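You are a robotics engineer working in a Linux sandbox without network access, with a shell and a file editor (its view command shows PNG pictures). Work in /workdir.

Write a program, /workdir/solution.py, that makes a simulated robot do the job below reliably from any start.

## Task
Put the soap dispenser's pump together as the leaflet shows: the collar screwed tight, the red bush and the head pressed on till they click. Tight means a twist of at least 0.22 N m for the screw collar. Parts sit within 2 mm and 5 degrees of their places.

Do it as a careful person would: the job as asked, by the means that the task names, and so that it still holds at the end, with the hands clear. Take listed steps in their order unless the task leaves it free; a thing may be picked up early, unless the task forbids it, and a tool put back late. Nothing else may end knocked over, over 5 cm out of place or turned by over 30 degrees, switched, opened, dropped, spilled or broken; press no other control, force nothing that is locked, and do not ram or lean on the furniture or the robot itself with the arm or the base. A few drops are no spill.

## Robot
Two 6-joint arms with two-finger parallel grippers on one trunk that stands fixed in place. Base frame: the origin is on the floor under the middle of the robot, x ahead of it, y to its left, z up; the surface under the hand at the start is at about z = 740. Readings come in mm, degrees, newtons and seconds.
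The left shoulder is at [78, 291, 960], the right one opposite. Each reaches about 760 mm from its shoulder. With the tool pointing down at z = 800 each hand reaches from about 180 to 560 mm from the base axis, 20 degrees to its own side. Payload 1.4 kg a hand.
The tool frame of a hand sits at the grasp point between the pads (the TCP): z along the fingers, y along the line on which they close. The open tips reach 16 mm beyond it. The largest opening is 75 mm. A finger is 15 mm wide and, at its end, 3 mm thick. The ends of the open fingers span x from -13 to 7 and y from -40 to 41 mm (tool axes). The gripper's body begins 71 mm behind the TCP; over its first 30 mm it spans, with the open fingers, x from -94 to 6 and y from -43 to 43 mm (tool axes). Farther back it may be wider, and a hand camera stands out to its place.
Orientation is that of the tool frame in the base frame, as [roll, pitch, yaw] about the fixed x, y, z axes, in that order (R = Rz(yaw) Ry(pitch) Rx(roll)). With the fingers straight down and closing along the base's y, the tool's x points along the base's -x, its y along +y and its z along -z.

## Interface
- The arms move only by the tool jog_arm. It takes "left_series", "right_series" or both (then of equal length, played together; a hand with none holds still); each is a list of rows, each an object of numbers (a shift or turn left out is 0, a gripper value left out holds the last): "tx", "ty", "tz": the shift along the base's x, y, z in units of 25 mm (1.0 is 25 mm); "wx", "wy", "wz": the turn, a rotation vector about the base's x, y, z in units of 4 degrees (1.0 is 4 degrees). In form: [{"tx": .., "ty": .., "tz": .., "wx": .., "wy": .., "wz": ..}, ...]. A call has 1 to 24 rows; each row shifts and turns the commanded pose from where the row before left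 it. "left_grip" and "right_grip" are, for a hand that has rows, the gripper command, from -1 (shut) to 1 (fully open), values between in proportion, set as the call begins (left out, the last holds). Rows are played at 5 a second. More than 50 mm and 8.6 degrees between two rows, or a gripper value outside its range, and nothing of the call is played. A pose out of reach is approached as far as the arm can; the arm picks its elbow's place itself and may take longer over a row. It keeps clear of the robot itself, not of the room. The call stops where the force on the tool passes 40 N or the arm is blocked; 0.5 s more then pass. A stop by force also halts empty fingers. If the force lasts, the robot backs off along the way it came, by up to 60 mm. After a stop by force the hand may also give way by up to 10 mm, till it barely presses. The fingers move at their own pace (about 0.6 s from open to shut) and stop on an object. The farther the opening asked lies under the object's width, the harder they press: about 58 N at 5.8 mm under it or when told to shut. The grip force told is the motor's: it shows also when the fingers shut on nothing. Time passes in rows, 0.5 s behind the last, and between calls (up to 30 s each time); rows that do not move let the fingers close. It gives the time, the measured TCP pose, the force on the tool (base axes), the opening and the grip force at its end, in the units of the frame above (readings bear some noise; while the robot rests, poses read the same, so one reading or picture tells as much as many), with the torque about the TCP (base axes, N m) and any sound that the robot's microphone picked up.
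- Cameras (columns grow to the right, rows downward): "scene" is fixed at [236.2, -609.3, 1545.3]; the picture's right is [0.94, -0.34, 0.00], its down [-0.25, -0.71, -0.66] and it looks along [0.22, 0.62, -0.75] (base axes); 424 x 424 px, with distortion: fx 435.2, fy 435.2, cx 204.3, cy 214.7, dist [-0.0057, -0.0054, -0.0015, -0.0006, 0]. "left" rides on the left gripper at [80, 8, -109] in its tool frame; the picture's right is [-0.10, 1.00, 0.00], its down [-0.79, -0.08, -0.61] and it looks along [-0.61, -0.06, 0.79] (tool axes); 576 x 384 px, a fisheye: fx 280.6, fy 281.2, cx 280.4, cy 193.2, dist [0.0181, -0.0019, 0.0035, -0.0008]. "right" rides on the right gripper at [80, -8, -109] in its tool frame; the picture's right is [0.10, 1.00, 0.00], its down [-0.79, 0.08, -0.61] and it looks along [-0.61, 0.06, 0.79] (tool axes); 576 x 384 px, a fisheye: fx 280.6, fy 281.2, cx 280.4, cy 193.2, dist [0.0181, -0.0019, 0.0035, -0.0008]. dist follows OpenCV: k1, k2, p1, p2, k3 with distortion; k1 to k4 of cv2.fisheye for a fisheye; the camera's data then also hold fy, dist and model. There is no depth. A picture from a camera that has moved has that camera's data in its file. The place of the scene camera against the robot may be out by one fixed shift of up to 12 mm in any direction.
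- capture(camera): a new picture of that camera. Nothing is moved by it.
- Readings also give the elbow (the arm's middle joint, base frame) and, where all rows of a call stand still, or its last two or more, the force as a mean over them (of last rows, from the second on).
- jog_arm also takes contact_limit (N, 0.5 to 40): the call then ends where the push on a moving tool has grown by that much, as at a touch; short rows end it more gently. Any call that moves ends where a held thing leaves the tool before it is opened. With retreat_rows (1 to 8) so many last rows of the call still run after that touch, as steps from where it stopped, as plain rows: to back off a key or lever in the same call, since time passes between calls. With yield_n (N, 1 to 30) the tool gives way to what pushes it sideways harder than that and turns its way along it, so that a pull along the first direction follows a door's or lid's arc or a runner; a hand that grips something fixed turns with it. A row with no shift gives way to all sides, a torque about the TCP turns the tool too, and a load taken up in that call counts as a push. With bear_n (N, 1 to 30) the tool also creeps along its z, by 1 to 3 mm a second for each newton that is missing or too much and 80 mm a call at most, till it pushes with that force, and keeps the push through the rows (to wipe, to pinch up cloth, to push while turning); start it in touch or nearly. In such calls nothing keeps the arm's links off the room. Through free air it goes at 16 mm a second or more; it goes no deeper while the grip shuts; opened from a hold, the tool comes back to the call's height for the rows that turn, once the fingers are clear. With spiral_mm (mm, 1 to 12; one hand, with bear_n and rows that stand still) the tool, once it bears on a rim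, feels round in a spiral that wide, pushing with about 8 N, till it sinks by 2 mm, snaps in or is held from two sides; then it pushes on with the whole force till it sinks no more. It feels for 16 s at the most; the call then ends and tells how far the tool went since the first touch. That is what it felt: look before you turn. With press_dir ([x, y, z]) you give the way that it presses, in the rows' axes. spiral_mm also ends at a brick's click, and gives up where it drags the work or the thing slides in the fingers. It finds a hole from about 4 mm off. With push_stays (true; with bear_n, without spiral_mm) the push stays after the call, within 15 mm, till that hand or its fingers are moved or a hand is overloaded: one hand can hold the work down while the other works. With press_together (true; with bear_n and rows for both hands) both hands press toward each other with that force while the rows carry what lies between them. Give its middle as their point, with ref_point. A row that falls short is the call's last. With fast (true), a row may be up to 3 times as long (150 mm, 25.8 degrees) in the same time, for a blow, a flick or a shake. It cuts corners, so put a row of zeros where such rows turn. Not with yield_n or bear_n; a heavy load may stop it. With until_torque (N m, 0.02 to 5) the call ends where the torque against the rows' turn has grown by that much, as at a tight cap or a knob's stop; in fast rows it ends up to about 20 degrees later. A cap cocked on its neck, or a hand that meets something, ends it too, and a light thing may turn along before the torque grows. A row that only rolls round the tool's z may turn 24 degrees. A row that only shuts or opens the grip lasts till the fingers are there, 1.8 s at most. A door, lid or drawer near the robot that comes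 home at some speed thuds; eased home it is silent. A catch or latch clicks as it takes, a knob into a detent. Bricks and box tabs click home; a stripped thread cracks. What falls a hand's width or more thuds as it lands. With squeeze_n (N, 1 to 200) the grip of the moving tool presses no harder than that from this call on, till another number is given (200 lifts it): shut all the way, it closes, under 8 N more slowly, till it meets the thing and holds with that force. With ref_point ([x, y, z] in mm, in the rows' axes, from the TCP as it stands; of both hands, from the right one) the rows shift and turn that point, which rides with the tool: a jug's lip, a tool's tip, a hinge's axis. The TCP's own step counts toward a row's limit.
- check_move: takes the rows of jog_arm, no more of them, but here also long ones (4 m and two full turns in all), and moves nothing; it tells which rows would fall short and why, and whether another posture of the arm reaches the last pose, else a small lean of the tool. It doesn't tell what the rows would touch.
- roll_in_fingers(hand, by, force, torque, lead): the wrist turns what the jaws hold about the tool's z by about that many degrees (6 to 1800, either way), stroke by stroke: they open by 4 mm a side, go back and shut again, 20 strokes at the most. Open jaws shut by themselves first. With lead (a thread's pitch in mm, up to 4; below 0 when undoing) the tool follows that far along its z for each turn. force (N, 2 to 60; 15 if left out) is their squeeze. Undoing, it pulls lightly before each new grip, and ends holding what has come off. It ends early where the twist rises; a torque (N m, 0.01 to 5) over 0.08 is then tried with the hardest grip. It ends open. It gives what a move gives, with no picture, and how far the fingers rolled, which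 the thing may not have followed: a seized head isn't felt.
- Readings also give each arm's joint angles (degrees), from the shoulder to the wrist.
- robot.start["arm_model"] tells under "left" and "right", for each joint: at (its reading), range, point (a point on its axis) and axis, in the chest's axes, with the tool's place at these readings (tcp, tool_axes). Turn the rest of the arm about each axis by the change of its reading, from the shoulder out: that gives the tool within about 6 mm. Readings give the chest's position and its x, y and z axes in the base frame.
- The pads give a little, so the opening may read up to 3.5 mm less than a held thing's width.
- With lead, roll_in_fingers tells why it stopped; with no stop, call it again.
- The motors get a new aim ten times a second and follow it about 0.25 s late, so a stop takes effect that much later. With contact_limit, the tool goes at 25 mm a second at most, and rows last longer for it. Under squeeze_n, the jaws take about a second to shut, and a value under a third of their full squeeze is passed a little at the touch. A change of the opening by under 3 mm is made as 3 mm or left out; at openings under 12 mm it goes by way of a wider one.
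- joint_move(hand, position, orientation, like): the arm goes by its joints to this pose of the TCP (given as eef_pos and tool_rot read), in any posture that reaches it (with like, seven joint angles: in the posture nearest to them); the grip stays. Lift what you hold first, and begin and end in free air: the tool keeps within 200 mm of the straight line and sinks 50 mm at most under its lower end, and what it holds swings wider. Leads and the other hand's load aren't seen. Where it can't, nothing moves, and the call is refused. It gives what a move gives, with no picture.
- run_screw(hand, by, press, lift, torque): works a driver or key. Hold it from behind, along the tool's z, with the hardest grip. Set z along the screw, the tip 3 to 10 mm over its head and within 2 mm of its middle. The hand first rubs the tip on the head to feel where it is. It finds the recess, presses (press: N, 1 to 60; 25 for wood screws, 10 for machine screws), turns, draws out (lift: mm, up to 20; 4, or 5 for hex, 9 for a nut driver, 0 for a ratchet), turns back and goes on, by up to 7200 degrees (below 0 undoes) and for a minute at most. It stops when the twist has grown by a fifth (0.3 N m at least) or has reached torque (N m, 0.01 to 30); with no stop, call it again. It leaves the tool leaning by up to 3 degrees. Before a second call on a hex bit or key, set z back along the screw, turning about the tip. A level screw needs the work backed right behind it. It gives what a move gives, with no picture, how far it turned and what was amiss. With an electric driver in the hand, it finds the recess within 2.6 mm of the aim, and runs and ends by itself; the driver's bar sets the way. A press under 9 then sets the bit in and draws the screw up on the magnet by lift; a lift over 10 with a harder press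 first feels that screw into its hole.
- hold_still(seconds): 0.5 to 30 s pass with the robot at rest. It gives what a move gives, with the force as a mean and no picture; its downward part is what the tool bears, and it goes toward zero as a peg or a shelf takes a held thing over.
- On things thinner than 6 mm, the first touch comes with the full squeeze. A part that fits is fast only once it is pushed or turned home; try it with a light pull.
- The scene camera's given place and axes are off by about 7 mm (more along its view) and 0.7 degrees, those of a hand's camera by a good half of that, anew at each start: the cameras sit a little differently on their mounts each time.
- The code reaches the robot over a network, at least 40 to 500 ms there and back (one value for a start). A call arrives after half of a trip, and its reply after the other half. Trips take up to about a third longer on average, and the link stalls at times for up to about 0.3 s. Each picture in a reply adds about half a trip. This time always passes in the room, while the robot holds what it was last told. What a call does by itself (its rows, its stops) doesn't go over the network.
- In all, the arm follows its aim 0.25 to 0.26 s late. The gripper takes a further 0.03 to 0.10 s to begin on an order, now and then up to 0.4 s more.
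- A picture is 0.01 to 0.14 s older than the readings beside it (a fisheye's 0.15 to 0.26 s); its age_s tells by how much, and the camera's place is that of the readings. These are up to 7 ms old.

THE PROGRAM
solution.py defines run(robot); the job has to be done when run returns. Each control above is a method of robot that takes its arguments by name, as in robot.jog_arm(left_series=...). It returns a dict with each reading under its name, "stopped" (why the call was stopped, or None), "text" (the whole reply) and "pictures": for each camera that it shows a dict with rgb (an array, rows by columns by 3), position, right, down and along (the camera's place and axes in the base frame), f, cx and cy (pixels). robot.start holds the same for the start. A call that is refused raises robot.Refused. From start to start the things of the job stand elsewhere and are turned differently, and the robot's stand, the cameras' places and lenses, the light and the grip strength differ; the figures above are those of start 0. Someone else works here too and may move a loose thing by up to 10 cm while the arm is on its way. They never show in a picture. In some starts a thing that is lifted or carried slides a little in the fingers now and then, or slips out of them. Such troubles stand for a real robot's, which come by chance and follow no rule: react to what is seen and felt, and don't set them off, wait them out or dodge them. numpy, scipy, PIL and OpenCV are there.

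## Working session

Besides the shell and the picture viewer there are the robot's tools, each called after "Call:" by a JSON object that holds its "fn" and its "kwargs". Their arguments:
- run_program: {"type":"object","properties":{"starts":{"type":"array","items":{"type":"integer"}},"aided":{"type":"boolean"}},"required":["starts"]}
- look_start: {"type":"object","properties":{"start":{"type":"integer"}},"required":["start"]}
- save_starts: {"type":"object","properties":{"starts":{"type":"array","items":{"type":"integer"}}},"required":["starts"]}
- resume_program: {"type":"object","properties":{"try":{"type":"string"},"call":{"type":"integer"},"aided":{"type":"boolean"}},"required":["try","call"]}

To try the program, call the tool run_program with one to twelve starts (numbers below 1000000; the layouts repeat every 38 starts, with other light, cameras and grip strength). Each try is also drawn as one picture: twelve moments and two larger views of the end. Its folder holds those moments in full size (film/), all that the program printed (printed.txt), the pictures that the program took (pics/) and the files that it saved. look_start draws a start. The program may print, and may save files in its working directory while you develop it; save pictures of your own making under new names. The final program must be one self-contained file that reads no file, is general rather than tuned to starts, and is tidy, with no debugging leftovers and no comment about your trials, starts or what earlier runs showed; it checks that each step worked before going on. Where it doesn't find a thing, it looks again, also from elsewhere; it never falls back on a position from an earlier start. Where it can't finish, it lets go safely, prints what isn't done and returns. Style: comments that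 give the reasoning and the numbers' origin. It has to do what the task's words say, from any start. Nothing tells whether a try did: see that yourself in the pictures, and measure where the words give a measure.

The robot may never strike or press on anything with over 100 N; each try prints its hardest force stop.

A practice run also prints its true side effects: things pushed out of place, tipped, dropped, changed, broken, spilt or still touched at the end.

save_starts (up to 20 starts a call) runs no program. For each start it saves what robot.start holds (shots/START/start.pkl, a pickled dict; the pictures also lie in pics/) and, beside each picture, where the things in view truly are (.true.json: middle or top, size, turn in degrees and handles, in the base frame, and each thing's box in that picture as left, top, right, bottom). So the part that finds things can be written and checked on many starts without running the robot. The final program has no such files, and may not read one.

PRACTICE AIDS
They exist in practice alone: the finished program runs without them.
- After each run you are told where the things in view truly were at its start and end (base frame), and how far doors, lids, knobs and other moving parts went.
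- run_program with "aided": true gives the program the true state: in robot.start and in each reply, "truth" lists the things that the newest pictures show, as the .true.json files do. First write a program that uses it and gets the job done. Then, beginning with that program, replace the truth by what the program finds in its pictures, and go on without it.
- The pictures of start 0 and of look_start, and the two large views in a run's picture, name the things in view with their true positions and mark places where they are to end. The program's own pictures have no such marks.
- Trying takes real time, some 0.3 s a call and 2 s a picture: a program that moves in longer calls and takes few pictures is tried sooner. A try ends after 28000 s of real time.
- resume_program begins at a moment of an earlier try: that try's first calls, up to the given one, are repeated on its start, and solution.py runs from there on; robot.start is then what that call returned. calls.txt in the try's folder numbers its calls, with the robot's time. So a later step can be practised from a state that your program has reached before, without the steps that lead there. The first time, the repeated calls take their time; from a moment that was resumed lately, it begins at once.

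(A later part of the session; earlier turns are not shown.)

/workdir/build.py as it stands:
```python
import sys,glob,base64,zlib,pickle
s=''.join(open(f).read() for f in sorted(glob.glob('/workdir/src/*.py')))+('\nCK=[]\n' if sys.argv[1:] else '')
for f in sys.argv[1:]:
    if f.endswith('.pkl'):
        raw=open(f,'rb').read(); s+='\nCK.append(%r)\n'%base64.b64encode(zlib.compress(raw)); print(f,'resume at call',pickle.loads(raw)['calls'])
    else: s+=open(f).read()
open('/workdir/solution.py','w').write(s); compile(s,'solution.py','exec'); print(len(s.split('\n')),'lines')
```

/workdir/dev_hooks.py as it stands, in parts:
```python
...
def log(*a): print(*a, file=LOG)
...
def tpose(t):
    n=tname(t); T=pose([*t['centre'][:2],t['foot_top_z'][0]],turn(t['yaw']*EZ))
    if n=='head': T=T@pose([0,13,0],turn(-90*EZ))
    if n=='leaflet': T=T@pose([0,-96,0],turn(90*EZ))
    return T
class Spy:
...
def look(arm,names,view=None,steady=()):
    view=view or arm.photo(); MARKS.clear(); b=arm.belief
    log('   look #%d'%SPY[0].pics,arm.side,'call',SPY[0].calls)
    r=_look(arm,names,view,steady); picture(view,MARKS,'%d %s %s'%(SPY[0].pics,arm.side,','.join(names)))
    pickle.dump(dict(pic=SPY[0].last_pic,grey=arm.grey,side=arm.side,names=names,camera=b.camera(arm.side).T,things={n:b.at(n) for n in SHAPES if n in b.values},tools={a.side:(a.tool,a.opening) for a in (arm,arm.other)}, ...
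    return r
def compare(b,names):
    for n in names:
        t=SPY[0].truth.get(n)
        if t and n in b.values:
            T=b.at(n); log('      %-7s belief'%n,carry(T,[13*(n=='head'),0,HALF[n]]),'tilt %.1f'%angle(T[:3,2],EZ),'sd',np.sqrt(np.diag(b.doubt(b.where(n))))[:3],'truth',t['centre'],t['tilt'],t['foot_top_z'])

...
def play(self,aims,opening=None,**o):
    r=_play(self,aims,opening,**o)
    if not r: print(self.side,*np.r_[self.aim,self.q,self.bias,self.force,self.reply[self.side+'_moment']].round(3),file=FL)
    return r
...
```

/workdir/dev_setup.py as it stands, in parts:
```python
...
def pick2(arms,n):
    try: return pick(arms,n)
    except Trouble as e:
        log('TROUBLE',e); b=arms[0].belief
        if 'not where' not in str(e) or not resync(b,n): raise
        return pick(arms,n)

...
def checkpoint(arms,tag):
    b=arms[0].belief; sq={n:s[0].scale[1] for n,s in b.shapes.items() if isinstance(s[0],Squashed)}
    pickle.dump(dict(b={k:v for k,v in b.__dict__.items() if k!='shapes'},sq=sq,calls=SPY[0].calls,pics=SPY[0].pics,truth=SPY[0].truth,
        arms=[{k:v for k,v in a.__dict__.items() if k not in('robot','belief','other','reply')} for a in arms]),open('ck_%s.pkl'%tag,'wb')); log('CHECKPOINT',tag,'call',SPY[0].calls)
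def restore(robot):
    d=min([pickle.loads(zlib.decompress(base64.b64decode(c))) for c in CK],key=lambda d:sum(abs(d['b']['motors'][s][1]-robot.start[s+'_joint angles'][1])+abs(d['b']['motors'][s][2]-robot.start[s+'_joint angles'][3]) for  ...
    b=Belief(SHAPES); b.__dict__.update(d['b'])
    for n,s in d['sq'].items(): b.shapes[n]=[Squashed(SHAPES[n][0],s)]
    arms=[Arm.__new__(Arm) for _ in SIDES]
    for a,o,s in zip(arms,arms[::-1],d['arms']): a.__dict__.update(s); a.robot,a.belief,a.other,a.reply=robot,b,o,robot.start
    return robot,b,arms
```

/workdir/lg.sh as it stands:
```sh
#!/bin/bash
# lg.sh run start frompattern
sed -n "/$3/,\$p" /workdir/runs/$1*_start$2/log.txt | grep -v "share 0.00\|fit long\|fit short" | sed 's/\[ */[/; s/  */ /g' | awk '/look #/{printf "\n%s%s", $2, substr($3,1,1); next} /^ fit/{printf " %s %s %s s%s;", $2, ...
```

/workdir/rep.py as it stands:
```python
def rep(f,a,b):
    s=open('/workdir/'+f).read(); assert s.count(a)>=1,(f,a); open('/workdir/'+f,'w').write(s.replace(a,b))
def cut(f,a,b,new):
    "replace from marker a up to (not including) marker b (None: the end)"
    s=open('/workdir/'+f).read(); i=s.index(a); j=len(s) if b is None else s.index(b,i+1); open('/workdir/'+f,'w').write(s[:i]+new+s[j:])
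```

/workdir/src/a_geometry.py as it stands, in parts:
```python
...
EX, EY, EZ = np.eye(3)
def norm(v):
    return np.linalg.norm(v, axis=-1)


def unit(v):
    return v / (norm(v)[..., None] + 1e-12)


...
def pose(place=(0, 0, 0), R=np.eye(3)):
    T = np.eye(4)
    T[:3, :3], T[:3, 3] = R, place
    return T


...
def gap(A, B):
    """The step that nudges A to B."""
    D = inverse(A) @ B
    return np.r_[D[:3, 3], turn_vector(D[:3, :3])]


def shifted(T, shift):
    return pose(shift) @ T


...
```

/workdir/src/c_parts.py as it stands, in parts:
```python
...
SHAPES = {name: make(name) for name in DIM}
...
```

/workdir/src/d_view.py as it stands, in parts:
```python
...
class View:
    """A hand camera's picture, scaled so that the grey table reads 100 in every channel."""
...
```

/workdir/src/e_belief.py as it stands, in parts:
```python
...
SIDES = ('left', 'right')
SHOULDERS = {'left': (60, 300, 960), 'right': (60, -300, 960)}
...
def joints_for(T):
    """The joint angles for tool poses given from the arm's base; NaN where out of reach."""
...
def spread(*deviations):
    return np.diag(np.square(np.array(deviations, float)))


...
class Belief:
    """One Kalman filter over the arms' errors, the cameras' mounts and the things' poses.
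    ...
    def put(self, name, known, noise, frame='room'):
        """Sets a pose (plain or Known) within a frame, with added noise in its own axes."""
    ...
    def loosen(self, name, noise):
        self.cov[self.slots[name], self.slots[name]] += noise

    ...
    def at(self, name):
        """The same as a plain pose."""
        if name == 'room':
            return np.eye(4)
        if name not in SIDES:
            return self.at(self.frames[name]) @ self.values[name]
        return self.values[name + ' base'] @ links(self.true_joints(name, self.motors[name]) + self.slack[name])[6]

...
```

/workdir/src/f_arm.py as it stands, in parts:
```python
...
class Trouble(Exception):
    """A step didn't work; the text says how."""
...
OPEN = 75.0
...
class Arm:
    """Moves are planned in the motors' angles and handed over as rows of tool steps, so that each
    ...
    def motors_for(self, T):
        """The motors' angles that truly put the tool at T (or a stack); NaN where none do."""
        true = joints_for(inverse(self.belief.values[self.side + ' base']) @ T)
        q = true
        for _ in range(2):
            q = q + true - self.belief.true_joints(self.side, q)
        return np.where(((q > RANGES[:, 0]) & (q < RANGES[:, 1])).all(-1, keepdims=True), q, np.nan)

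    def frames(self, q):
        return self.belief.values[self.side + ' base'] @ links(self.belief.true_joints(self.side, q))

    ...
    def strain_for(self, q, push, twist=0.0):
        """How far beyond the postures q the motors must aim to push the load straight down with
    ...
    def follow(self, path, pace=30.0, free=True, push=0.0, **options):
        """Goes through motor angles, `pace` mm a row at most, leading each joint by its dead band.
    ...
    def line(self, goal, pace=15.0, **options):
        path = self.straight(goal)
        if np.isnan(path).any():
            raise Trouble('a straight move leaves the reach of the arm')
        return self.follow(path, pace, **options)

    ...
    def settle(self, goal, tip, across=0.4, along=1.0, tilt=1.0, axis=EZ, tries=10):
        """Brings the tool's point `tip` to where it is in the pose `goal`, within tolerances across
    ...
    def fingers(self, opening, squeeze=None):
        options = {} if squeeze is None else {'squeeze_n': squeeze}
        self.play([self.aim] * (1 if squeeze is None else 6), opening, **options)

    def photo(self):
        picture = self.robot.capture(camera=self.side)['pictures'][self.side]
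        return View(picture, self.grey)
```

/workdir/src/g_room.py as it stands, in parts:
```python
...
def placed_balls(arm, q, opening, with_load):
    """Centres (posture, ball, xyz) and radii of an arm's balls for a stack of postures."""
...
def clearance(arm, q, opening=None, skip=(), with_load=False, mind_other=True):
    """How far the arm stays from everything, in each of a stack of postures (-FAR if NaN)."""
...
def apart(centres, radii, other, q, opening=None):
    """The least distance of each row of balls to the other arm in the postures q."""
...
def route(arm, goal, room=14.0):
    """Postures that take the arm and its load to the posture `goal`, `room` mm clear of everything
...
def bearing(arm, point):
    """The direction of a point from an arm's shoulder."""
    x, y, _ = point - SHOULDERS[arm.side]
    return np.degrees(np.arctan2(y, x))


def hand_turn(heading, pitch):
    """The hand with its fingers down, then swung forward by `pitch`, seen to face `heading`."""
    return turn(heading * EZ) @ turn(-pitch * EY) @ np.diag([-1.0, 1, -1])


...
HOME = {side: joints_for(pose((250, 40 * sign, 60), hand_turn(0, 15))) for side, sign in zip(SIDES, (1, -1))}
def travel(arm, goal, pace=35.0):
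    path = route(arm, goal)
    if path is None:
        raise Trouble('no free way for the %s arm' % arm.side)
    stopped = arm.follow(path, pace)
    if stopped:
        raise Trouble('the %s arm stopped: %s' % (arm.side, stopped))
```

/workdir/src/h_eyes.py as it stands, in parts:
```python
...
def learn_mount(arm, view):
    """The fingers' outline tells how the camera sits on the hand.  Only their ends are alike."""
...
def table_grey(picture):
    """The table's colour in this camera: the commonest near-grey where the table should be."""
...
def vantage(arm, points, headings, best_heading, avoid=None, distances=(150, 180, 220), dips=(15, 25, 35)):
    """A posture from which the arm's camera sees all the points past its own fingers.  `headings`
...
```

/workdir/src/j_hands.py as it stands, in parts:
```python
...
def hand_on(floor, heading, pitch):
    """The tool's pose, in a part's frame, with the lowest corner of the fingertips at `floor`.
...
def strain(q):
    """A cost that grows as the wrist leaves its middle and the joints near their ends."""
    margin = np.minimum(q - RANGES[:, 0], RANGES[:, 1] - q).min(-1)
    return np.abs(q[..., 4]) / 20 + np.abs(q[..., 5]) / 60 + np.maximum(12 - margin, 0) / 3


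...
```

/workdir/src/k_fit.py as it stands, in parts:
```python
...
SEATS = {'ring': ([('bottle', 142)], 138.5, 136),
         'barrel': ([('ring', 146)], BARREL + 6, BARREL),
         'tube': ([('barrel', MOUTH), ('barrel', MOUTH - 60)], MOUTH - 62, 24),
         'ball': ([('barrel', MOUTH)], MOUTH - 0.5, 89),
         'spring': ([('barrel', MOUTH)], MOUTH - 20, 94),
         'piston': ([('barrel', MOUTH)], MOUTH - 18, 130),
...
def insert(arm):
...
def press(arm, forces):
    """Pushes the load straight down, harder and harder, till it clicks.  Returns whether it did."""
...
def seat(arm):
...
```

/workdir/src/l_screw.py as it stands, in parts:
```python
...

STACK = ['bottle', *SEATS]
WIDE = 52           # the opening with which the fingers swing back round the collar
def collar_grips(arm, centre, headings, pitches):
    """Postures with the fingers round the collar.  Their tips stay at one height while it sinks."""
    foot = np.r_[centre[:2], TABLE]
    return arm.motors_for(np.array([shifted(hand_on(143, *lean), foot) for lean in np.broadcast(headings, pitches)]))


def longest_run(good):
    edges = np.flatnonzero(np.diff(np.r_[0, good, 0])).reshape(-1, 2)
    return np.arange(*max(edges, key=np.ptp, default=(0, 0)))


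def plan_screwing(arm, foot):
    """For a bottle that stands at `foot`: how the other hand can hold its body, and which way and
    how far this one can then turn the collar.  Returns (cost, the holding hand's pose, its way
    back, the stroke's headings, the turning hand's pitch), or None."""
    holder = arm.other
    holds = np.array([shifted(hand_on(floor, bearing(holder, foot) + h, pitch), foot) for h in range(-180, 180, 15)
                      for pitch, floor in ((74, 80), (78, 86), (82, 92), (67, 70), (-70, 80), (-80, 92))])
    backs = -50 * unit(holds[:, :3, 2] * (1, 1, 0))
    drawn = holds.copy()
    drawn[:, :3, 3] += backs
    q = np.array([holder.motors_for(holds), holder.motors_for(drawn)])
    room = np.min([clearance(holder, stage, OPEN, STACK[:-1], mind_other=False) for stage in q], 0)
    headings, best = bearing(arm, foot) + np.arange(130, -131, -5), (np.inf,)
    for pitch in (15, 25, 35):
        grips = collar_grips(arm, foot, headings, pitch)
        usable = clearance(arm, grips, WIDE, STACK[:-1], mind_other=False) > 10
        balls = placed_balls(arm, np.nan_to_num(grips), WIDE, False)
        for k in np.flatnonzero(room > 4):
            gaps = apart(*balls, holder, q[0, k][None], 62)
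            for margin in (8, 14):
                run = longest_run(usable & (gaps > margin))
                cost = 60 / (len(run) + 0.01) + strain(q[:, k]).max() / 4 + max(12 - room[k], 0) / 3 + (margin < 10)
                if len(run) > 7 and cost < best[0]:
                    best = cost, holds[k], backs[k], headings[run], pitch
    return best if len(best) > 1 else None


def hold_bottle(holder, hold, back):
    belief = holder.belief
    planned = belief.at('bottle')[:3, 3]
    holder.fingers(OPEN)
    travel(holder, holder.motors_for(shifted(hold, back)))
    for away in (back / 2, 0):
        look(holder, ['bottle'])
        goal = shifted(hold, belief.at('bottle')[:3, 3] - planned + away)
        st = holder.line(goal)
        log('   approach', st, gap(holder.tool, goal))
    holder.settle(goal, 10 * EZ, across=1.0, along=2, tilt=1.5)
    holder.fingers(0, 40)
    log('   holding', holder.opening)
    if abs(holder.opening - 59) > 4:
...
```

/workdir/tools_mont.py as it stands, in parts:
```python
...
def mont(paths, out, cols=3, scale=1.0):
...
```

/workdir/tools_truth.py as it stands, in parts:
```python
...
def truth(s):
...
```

View /workdir/tmp/a.png

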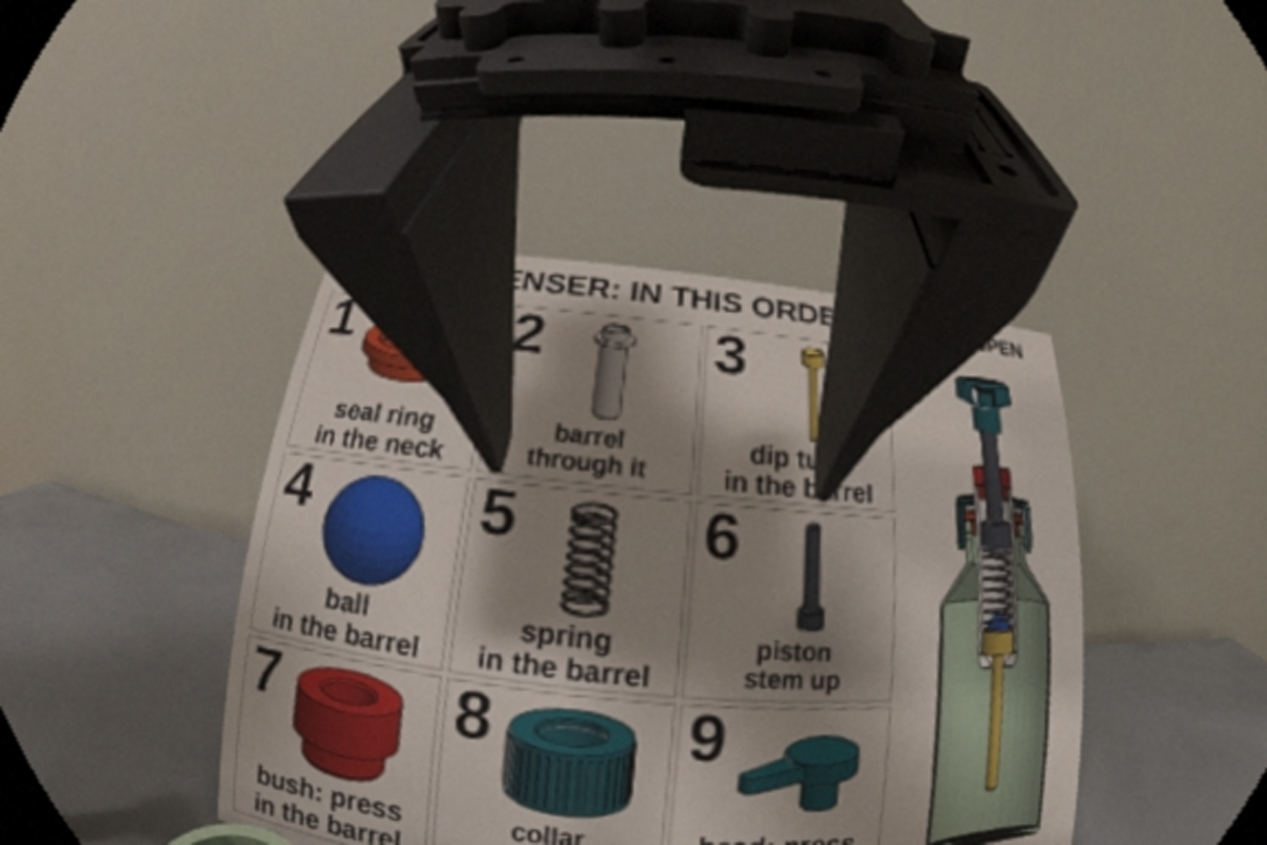

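```bash
cd /workdir && cp -r src tmp/src_bak2 && python3 - <<'E'
from rep import *
cut('src/l_screw.py','def plan_screwing',None,'''def plan_screwing(arm, foot):
    """For a bottle that stands at `foot`: how the other hand can hold its body, and which way and
    how far this one can then turn the collar.  Returns (cost, the turning arm, the holding hand's
    pose, its way back, the stroke's headings, the turning hand's pitch), or just (inf,)."""
    holder = arm.other
    holds = np.array([shifted(hand_on(floor, bearing(holder, foot) + h, pitch), foot) for h in range(-180, 180, 15)
                      for pitch, floor in ((74, 80), (78, 86), (82, 92), (67, 70), (-70, 80), (-80, 92))])
    backs = -50 * unit(holds[:, :3, 2] * (1, 1, 0))
    drawn = holds.copy()
    drawn[:, :3, 3] += backs
    q = np.array([holder.motors_for(holds), holder.motors_for(drawn)])
    room = np.min([clearance(holder, stage, OPEN, STACK, mind_other=False) for stage in q], 0)
    headings, best = bearing(arm, foot) + np.arange(130, -131, -5), (np.inf,)
    for pitch in (15, 25, 35):
        grips = collar_grips(arm, foot, headings, pitch)
        usable = clearance(arm, grips, WIDE, STACK, mind_other=False) > 10
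        balls = placed_balls(arm, np.nan_to_num(grips), WIDE, False)
        for k in np.flatnonzero(room > 4):
            gaps = apart(*balls, holder, q[0, k][None], 62)
            for margin in (8, 14):
                run = longest_run(usable & (gaps > margin))
                cost = 60 / (len(run) + 0.01) + strain(q[:, k]).max() / 4 + max(12 - room[k], 0) / 3 + (margin < 10)
                if len(run) > 7 and cost < best[0]:
                    best = cost, arm, holds[k], backs[k], headings[run], pitch
    return best


def hold_bottle(holder, hold, back):
    belief = holder.belief
    planned = belief.at('bottle')[:3, 3]
    holder.fingers(OPEN)
    travel(holder, holder.motors_for(shifted(hold, back)))
    for away in (back / 2, 0):
        look(holder, ['bottle'])
        goal = shifted(hold, belief.at('bottle')[:3, 3] - planned + away)
        holder.line(goal)
    holder.settle(goal, 10 * EZ, across=1.0, along=2, tilt=1.5)
    holder.fingers(0, 50)
    log('   holding', holder.opening)
    if abs(holder.opening - 59) > 4:
        raise Trouble('the fingers did not close on the bottle')


def twist(arm):
    """The clockwise twist that an arm's motors put on the collar, and the least of it that the other's take up."""
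    return arm.reply[arm.side + '_moment'][2], -arm.reply[arm.other.side + '_moment'][2]


def tighten(arm, room):
    """Winds up the twist, for `room` degrees at most.  Returns whether it reached the mark."""
    arm.fingers(0, 55)
    start = arm.q
    for want in (0.5, 0.7, 0.8, 0.9) + (1.0,) * 8 + (1.2,) * 8:
        arm.play([arm.q + arm.bias + arm.strain_for(arm.q, 5, want)] * 3)
        log('   tighten', want, twist(arm), (arm.q - start)[5])
        if twist(arm)[0] > 0.48 and twist(arm)[1] > 0.3:
            return True
        if norm(gap(arm.frames(start)[6], arm.tool)[3:]) > room:
            break
    return False


def screw(arms):
    """One hand holds the bottle, as it would spin on the table at 0.2 N m; the other turns."""
    belief = arms[0].belief
    foot = belief.at('bottle')[:3, 3]
    plan = min((plan_screwing(arm, foot) for arm in arms), key=lambda plan: plan[0])
    if len(plan) == 1:
        raise Trouble('no room for a hand on the bottle')
    _, arm, hold, back, headings, pitch = plan
    log('screw', plan[0], arm.side, headings[[0, -1]], pitch)
    above = arm.motors_for(shifted(arm.frames(collar_grips(arm, foot, headings[:1], pitch)[0])[6], 70 * EZ))
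    travel(arm.other, HOME[arm.other.side])
    travel(arm, above)
    look(arm, ['collar', 'bottle'])
    hold_bottle(arm.other, hold, back)
    arm.fingers(WIDE)
    for stroke in range(1500 // int(np.ptp(headings)) + 3):
        if stroke < 3:
            look(arm, ['collar', 'bottle'])
        path = collar_grips(arm, belief.at('collar')[:3, 3], headings, pitch)
        arm.line(arm.frames(path[0])[6])
        arm.settle(arm.frames(path[0])[6], 13 * EZ, across=1.2, along=2, tilt=2)
        arm.fingers(0, 20)
        if abs(arm.opening - 40) > 3:
            raise Trouble('the fingers did not close on the collar')
        stopped = arm.follow(path[1:-4], free=False, push=5, until_torque=0.15)
        log('   stroke', stopped, twist(arm))
        tight = (stopped or twist(arm)[0] > 0.2) and tighten(arm, 20)
        arm.play([arm.q + arm.bias] * 2)
        arm.fingers(WIDE)
        if tight:
            break
        arm.follow(path[norm(path - arm.q).argmin()::-1])
    else:
        raise Trouble('the collar does not get tight')
    arm.line(shifted(arm.tool, 70 * EZ))
    arm.other.fingers(OPEN)
    arm.other.line(shifted(arm.other.tool, back))
    belief.loosen('bottle', spread(3, 3, 0, 0, 0, 10))
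    belief.put('collar', pose(SEATS['collar'][2] * EZ), spread(0.5, 0.5, 3, 1, 1, 3), 'bottle')
    look(arm.other, ['bottle', 'collar'])
    log('   collar', belief.values['collar'][:3, 3])
''')
rep('src/l_screw.py',"STACK = ['bottle', *SEATS]","STACK = ['bottle', *SEATS][:-1]")
E
cat > exp9.py <<'E'
@guarded
def run(robot):
    robot,b,arms=restore(robot)
    arm=[a for a in arms if a.load][0]
    seat(arm); screw(arms); compare(b,['collar','bottle']); checkpoint(arms,'collar')
    arm=pick2(arms,'head'); insert(arm); checkpoint(arms,'head_in')
    press(arm,(4,8,12,16,20,25,30)); seat(arm); compare(b,['head','piston','bottle'])
E
python3 build.py dev_hooks.py dev_setup.py runs/030_start16/ck_collar_in.pkl exp9.py
```

```text
runs/030_start16/ck_collar_in.pkl resume at call 310
1766 lines
```

Call:
{"fn": "resume_program", "kwargs": {"try": "030_start16", "call": 310, "aided": true}}

```text
start 16: the program ran to its end; ended at 445 s after 5 calls; force stops 0; side effects: none; picture: runs/037_start16/film.png
truly, at the start (base frame, mm): soap dispenser middle [532.0, 15.0, 811.0], turned -86.0 degrees; seal ring middle [415.0, -35.0, 745.0], turned -110.0 degrees; pump barrel middle [460.0, 367.0, 780.0], turned 98.0 degrees; dip tube middle [460.0, -398.0, 789.0], turned -90.0 degrees; valve ball middle [367.0, 272.0, 746.0], turned 18.0 degrees; pump spring middle [534.0, -378.0, 758.0], turned -132.0 degrees; pump piston middle [461.0, -334.0, 785.0], turned -90.0 degrees; guide bush middle [366.0, -207.0, 747.0], turned -112.0 degrees; screw collar middle [498.0, -209.0, 763.0], turned 11.0 degrees; pump head middle [378.0, 24.0, 753.0], turned -91.0 degrees; drying board middle [455.0, 200.0, 771.0], turned -90.0 degrees; drying board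 middle [461.0, -270.0, 777.0], turned -90.0 degrees
truly, at the end (base frame, mm): soap dispenser middle [309.0, -13.0, 811.0], turned -74.0 degrees; pump barrel middle [308.0, -12.0, 858.0], turned 19.0 degrees; pump piston middle [308.0, -13.0, 903.0], turned -42.0 degrees; guide bush middle [308.0, -12.0, 900.0], turned -80.0 degrees; screw collar middle [309.0, -13.0, 886.0], turned 47.0 degrees; pump head middle [378.0, 24.0, 753.0], turned -91.0 degrees; drying board middle [455.0, 200.0, 771.0], turned -90.0 degrees; drying board middle [461.0, -270.0, 777.0], turned -90.0 degrees
FAILED q = a + (b - a) * np.linspace(0, 1, int(np.abs(b - a).max() / 1.2) + 2)[:, None]
                                        ~~~^^^^^^^^^^^^^^^^^^^^^^^^^^^
ValueError: cannot convert float NaN to integer
```

```bash
cd /workdir && python3 - <<'E'
from rep import *
cut('src/l_screw.py',"    above = arm.motors_for(shifted(arm.frames(collar","    else:\n        raise Trouble('the collar does not get",'''    above = arm.motors_for(shifted(arm.frames(collar_grips(arm, foot, headings, pitch))[:, 6], 60 * EZ))
    entry = np.argmin(np.nan_to_num(strain(above), nan=np.inf))
    travel(arm.other, HOME[arm.other.side])
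    travel(arm, above[entry])
    look(arm, ['collar', 'bottle'])
    hold_bottle(arm.other, hold, back)
    path = collar_grips(arm, belief.at('collar')[:3, 3], headings, pitch)
    arm.line(arm.frames(path[entry])[6], opening=WIDE)
    for stroke in range(1500 // int(np.ptp(headings)) + 3):
        swing_round(arm, path, 0)
        if stroke < 3:
            look(arm, ['collar', 'bottle'])
            path = collar_grips(arm, belief.at('collar')[:3, 3], headings, pitch)
        arm.settle(arm.frames(path[0])[6], 13 * EZ, across=1.2, along=2, tilt=2)
        arm.fingers(0, 20)
        if abs(arm.opening - 40) > 3:
            raise Trouble('the fingers did not close on the collar')
        stopped = arm.follow(path[1:-4], free=False, push=5, until_torque=0.15)
        log('   stroke', stopped, twist(arm))
        tight = (stopped or twist(arm)[0] > 0.2) and tighten(arm, 20)
        arm.play([arm.q + arm.bias] * 2)
        arm.fingers(WIDE)
        if tight:
            break
''')
rep('src/l_screw.py',"    arm.line(shifted(arm.tool, 70 * EZ))\n","    swing_round(arm, path, entry)\n    arm.line(shifted(arm.tool, 55 * EZ))\n")
rep('src/l_screw.py',"def screw(arms):",'''def swing_round(arm, path, end):
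    here = norm(path - arm.q).argmin()
    arm.follow(path[np.linspace(here, end, abs(end - here) + 1).round().astype(int)])


def screw(arms):''')
rep('src/g_room.py',"    path = route(arm, goal)\n","    path = None if np.isnan(goal).any() else route(arm, goal)\n")
E
python3 build.py dev_hooks.py dev_setup.py runs/030_start16/ck_collar_in.pkl exp9.py
```

```text
runs/030_start16/ck_collar_in.pkl resume at call 310
1773 lines
```

Call:
{"fn": "resume_program", "kwargs": {"try": "030_start16", "call": 310, "aided": true}}

```text
start 16: the program ran to its end; ended at 651 s after 96 calls; force stops 0; side effects: none; picture: runs/038_start16/film.png
truly, at the start (base frame, mm): soap dispenser middle [532.0, 15.0, 811.0], turned -86.0 degrees; seal ring middle [415.0, -35.0, 745.0], turned -110.0 degrees; pump barrel middle [460.0, 367.0, 780.0], turned 98.0 degrees; dip tube middle [460.0, -398.0, 789.0], turned -90.0 degrees; valve ball middle [367.0, 272.0, 746.0], turned 18.0 degrees; pump spring middle [534.0, -378.0, 758.0], turned -132.0 degrees; pump piston middle [461.0, -334.0, 785.0], turned -90.0 degrees; guide bush middle [366.0, -207.0, 747.0], turned -112.0 degrees; screw collar middle [498.0, -209.0, 763.0], turned 11.0 degrees; pump head middle [378.0, 24.0, 753.0], turned -91.0 degrees; drying board middle [455.0, 200.0, 771.0], turned -90.0 degrees; drying board middle [461.0, -270.0, 777.0], turned -90.0 degrees
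truly, at the end (base frame, mm): soap dispenser middle [311.0, -14.0, 811.0], turned -76.0 degrees; pump barrel middle [310.0, -14.0, 858.0], turned 15.0 degrees; pump piston middle [310.0, -14.0, 903.0], turned -50.0 degrees; guide bush middle [310.0, -14.0, 900.0], turned -84.0 degrees; screw collar middle [311.0, -14.0, 880.0], turned 34.0 degrees; pump head middle [297.0, -11.0, 937.0], turned -104.0 degrees; drying board middle [455.0, 200.0, 771.0], turned -90.0 degrees; drying board middle [461.0, -270.0, 777.0], turned -90.0 degrees
```

```bash
cd /workdir && ./lg.sh 038 16 "look" 230 | head -120
```

```text
#111l collar 126 0.89 s4.7; collar* 125 0.91 s2.3; bottle 183 0.90 s1.5;
#112r collar 182 0.96 s0.8; bottle 268 0.89 s0.5;
 seated [0.19 -0.22 135.95] tilt 0.3
screw 3.729087920208606 right [159.31 -60.69] 15
#113r collar 182 0.97 s2.4; bottle 270 0.91 s0.8;
#114l bottle 492 0.96 s1.8;
#115l bottle 378 0.87 s1.8;
 holding 58.9
#116r collar 228 0.87 s5.0; collar* 227 0.81 s2.9; bottle 265 0.79 s5.1; bottle* 267 0.77 s1.3;
 stroke None (0.06, 0.08)
#117r collar 219 0.73 s2.4; collar* 196 0.76 s1.2; bottle 244 0.83 s1.7;
 stroke None (0.05, -0.04)
#118r collar 216 0.80 s3.4; bottle 244 0.88 s1.6;
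 stroke None (0.04, 0.04)
 ! 357 jog_arm stopped in row 5 (right hand): the torque grew by the amount asked; the commanded pose is now the measured one | stopped in row 5 (right hand): the torque grew by the amount asked; the commanded pose is now the meas
 stroke stopped in row 5 (right hand): the torque grew by the amount asked; the commanded pose is now the measured one (-0.12, -0.04)
 tighten 0.5 (0.23, 0.15) 0.714407952143862
 tighten 0.7 (0.27, 0.18) 2.2881903810117485
 tighten 0.8 (0.37, 0.26) 3.819044571177134
 tighten 0.9 (0.47, 0.32) 5.302901665657213
 tighten 1.0 (0.49, 0.42) 7.219620223881872
#119l bottle 379 0.91 s1.4; collar 108 0.81 s1.3;
 collar [0.21 0.14 129.24]
 collar belief [311.2 -13.45 880.71] tilt 0.8 sd [1.36 1.32 1.01] truth [311.0, -14.0, 880.0] 0 [869.0, 892.0]
 bottle belief [310.75 -13.78 811.08] tilt 0.3 sd [1.44 1.37 0.31] truth [311.0, -14.0, 811.0] 0 [740.0, 882.0]
CHECKPOINT collar call 370
pick head left opening 46 pitch 10
#120l head 200 0.94 s2.2; bottle 329 0.92 s1.4;
#121l head 221 0.94 s1.8; bottle 350 0.91 s1.4;
#122l head 236 0.93 s1.8;
 at grip True [-0.21 -0.01 0.18 -0.06 0.62 0.71]
 shut 30.8 29.3
#123l head 237 0.92 s2.5;
 in hand [0.67 -0.23 -0.48 0.11 -0.22 -0.44] 30.8
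#124l head 234 0.81 s1.8;
#125r head 177 0.80 s3.1; piston 66 0.93 s2.1;
#126l head 236 0.76 s1.8; piston 48 0.78 s2.4;
#127r head 180 0.84 s2.6; piston 67 0.95 s1.1;
#128l head 235 0.74 s1.5; head* 233 0.75 s0.2; piston 26 0.88 s0.3;
 lined up True [0.1 -0.41 3.75] tilt 0.2
 dipped [0.12 -0.43 -1.7 ] [-3.2 4.3 -0.7]
 dipped [-0.91 0.18 -4.53] [-1.7 3. -1. ]
 in [-0.91 0.18 -1.53] [-1.7 3. -1. ]
#129r head 176 0.84 s2.7;
CHECKPOINT head_in call 397
 press 4 [0.66 -0.16 1.43] [308.41 -12.24 928.44] [ 0.05 0.29 0.47 -0.27 0.07 -0.03]
 press 8 [-1.05 1.19 3.71] [309.21 -13.25 925.57] [ 0. 0.73 0.45 -0.57 0.07 -0. ]
 press 12 [-0.93 1.11 7.16] [308.43 -12.38 924.31] [ 0.06 0.74 0.73 -0.6 0.13 0.07]
 ! 401 jog_arm None | heard: snap
 press 16 [0. -0.01 11.33] [309.52 -13.81 923.06] [-0.03 0.85 0.83 -1.09 0.05 -0.02]
#130r head 221 0.85 s1.3; bottle 57 0.98 s0.5;
#131l head 208 0.92 s2.1; bottle 239 0.89 s1.2;
 seated [-0.25 0. 185. ] tilt 0.4
 head belief [297.28 -10.75 937.81] tilt 0.4 sd [0.38 0.51 0.4 ] truth [297.0, -11.0, 937.0] 0 [925.0, 950.0]
 piston belief [309.48 -13.44 902.96] tilt 0.7 sd [0.36 0.5 0.3 ] truth [310.0, -14.0, 903.0] 0 [870.0, 937.0]
 bottle belief [310.05 -14.49 810.83] tilt 0.3 sd [0.49 0.42 0.26] truth [311.0, -14.0, 811.0] 0 [740.0, 882.0]
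time 404.1075556278229 calls 406 cpu 11.790669676
```

View /workdir/runs/038_start16/film.png

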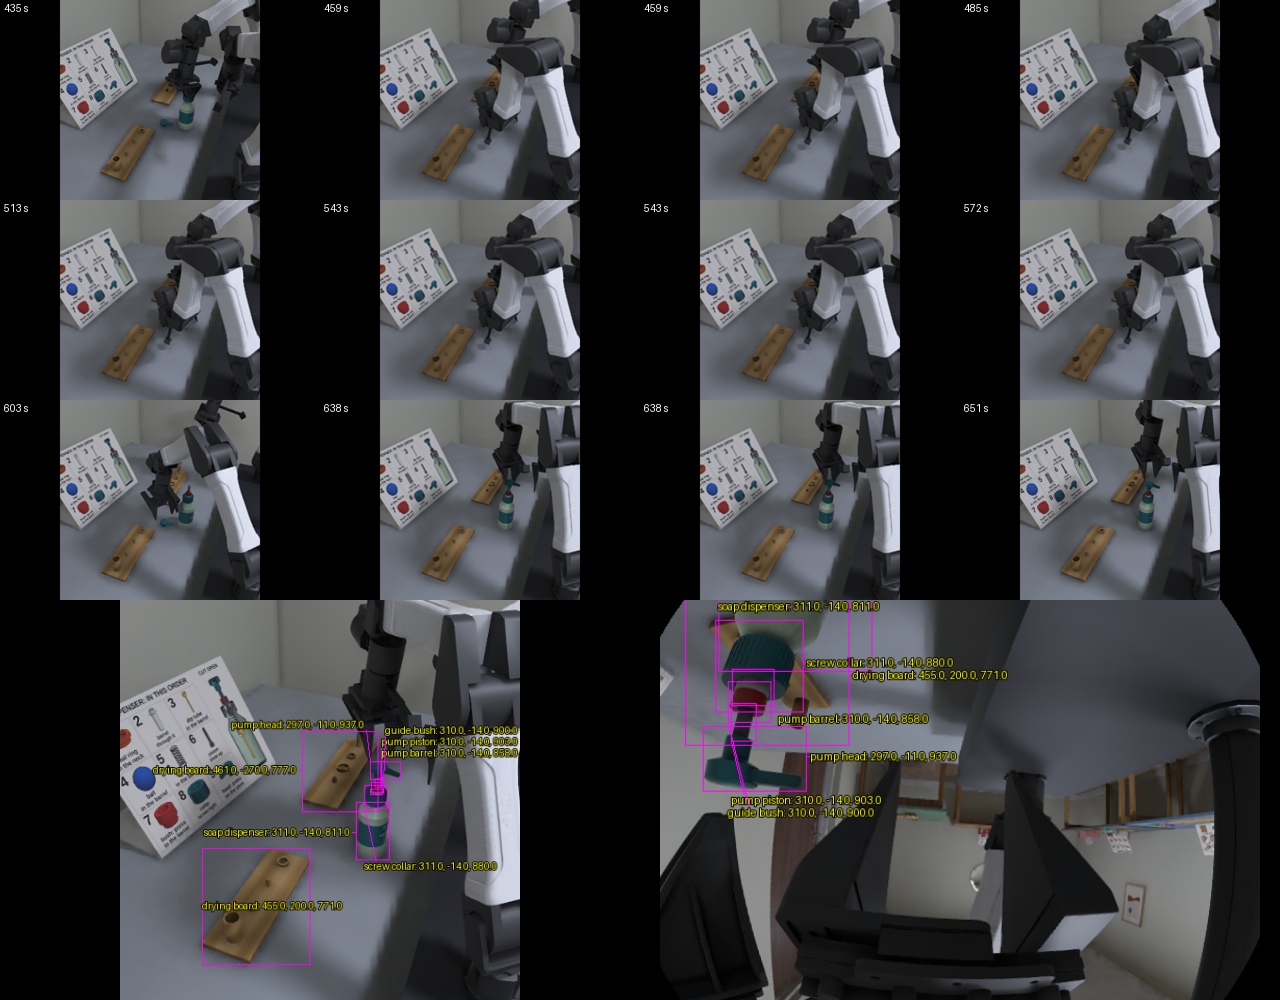

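```bash
cd /workdir
cat tools_mont.py; grep -h "^time" runs/02[08]*/log.txt; ls runs/028_start16/pics | head -20; python3 - <<'E'
import glob
from tools_mont import mont
fs=sorted(glob.glob('/workdir/runs/020_start4/pics/*.png'))[:9]; print(fs)
mont(fs,'/workdir/tmp/m.png',3,.8)
E
```

```text
import sys, cv2, numpy as np
def mont(paths, out, cols=3, scale=1.0):
    ims=[cv2.imread(p) if isinstance(p,str) else p for p in paths]
    ims=[cv2.resize(i,None,fx=scale,fy=scale,interpolation=cv2.INTER_CUBIC) for i in ims]
    h=max(i.shape[0] for i in ims); w=max(i.shape[1] for i in ims)
    rows=(len(ims)+cols-1)//cols
    M=np.zeros((rows*h,cols*w,3),np.uint8)
    for k,i in enumerate(ims):
        M[(k//cols)*h:(k//cols)*h+i.shape[0],(k%cols)*w:(k%cols)*w+i.shape[1]]=i
    cv2.imwrite(out,M)
if __name__=='__main__':
    mont(sys.argv[4:],sys.argv[1],int(sys.argv[2]),float(sys.argv[3]))
time 225.21035361289978 calls 170 cpu 37.307094969
time 263.4390194416046 calls 211 cpu 39.739250682
time 92.90585064888 calls 93 cpu 14.76180412
time 186.187162399292 calls 281 cpu 16.660324461
198_left.json
198_left.png
201_right.json
201_right.png
203_right.json
203_right.png
205_right.json
205_right.png
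210_right.json
210_right.png
213_right.json
213_right.png
216_left.json
216_left.png
217_right.json
217_right.png
219_left.json
219_left.png
220_right.json
220_right.png
['/workdir/runs/020_start4/pics/000_left.png', '/workdir/runs/020_start4/pics/000_right.png', '/workdir/runs/020_start4/pics/000_scene.png', '/workdir/runs/020_start4/pics/005_left.png', '/workdir/runs/020_start4/pics/007_left.png', '/workdir/runs/020_start4/pics/010_left.png', '/workdir/runs/020_start4/pics/014_right.png', '/workdir/runs/020_start4/pics/016_right.png', '/workdir/runs/020_start4/pics/019_right.png']
```

View /workdir/tmp/m.png

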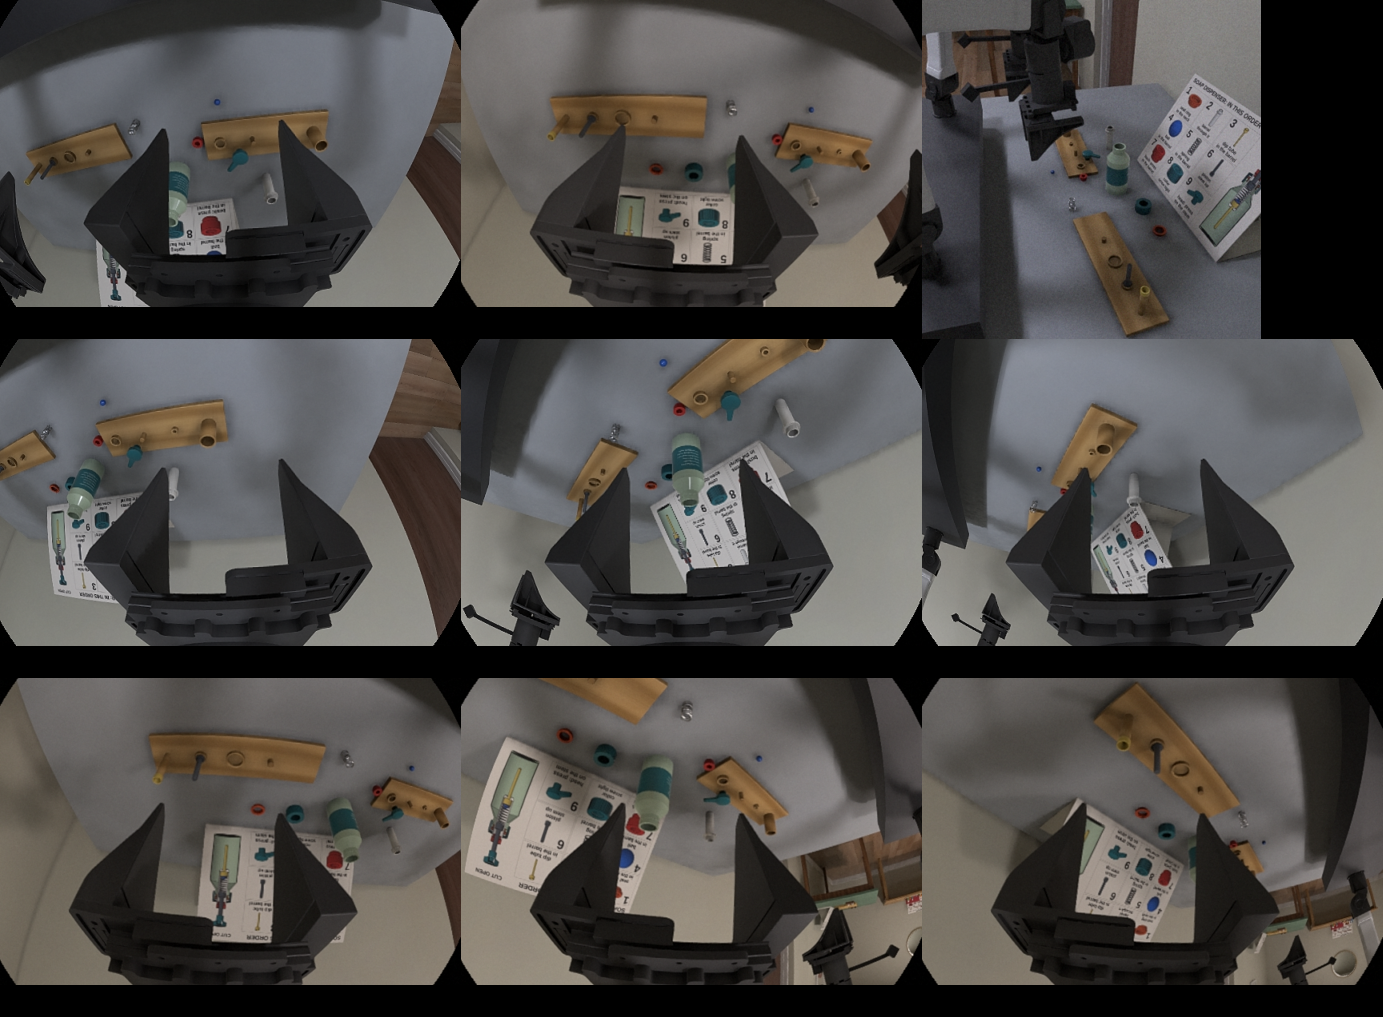

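```bash
cd /workdir && df -h . | tail -1 && du -sh runs && cat > exp10.py <<'E'
POSTS=(((300,300,1040),0,12),((250,390,1000),30,0),((400,430,1000),-50,20),((410,280,1030),0,15),((420,130,1020),-25,15),((300,120,1020),-15,3))
@guarded
def run(robot):
    rec=[]; raw=robot
    def keep(n,r):
        d={k:v for k,v in r.items() if k not in('pictures','text')}
        d['pictures']={c:{k:v for k,v in p.items() if k!='rgb'} for c,p in (r.get('pictures') or {}).items()}; rec.append((n,d))
    class Rec:
        start=raw.start; Refused=raw.Refused
        def __getattr__(s,n):
            def call(**k):
                r=getattr(raw,n)(**k); keep(n,r); return r
            return call
    keep('start',raw.start)
    robot=SPY[0]=Spy(Rec()); b=Belief(SHAPES); arms={s:Arm(s,robot,b) for s in SIDES}
    arms['left'].other,arms['right'].other=arms['right'],arms['left']
    try:
        for s,a in arms.items():
            a.grey=table_grey(robot.start['pictures'][s]); f=learn_mount(a,View(robot.start['pictures'][s],a.grey))
        def from_truth():
            for n,t in robot.truth.items():
                if n in SHAPES and n not in b.values: b.put(n,tpose(t),spread(.6,.6,.1,.1,.1,.5))
        from_truth()
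        for s,a in arms.items(): travel(a,HOME[s])
        for s,a in arms.items():
            k=1 if s=='left' else -1
            for p,hd,pt in POSTS:
                travel(a,joints_for(pose(np.subtract([p[0],k*p[1],p[2]],SHOULDERS[s]),hand_turn(k*hd,pt)))); v=a.photo(); rec[-1][1]['tag']='survey'; from_truth(); learn_mount(a,v)
                _look(a,[n for n in('long','short','bottle') if n in b.values],v)
            travel(a,HOME[s])
        for s,a in arms.items():
            for n in ('ring','bush','barrel','spring','collar','head','ball'):
                c=np.array(robot.truth[n]['centre'],float)
                if (c[1]>0)!=(s=='left'): continue
                own=bearing(a,c)
                for off in (-35,35) if n!='ball' else (0,):
                    q=vantage(a,[c],own+np.arange(-60,61,15),own+off,distances=(200,230,260),dips=(40,50,60))
                    if q is None: log('no vantage',n); continue
                    travel(a,q); v=a.photo(); rec[-1][1]['tag']=n; _look(a,['long','short','bottle'],v)
            travel(a,HOME[s])
    finally:
        pickle.dump(rec,open('rec.pkl','wb'))
E
python3 build.py dev_hooks.py dev_setup.py exp10.py
```

```text
/dev/vda        252G  3.2G   78G   4% /
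1.4G	runs
1806 lines
```

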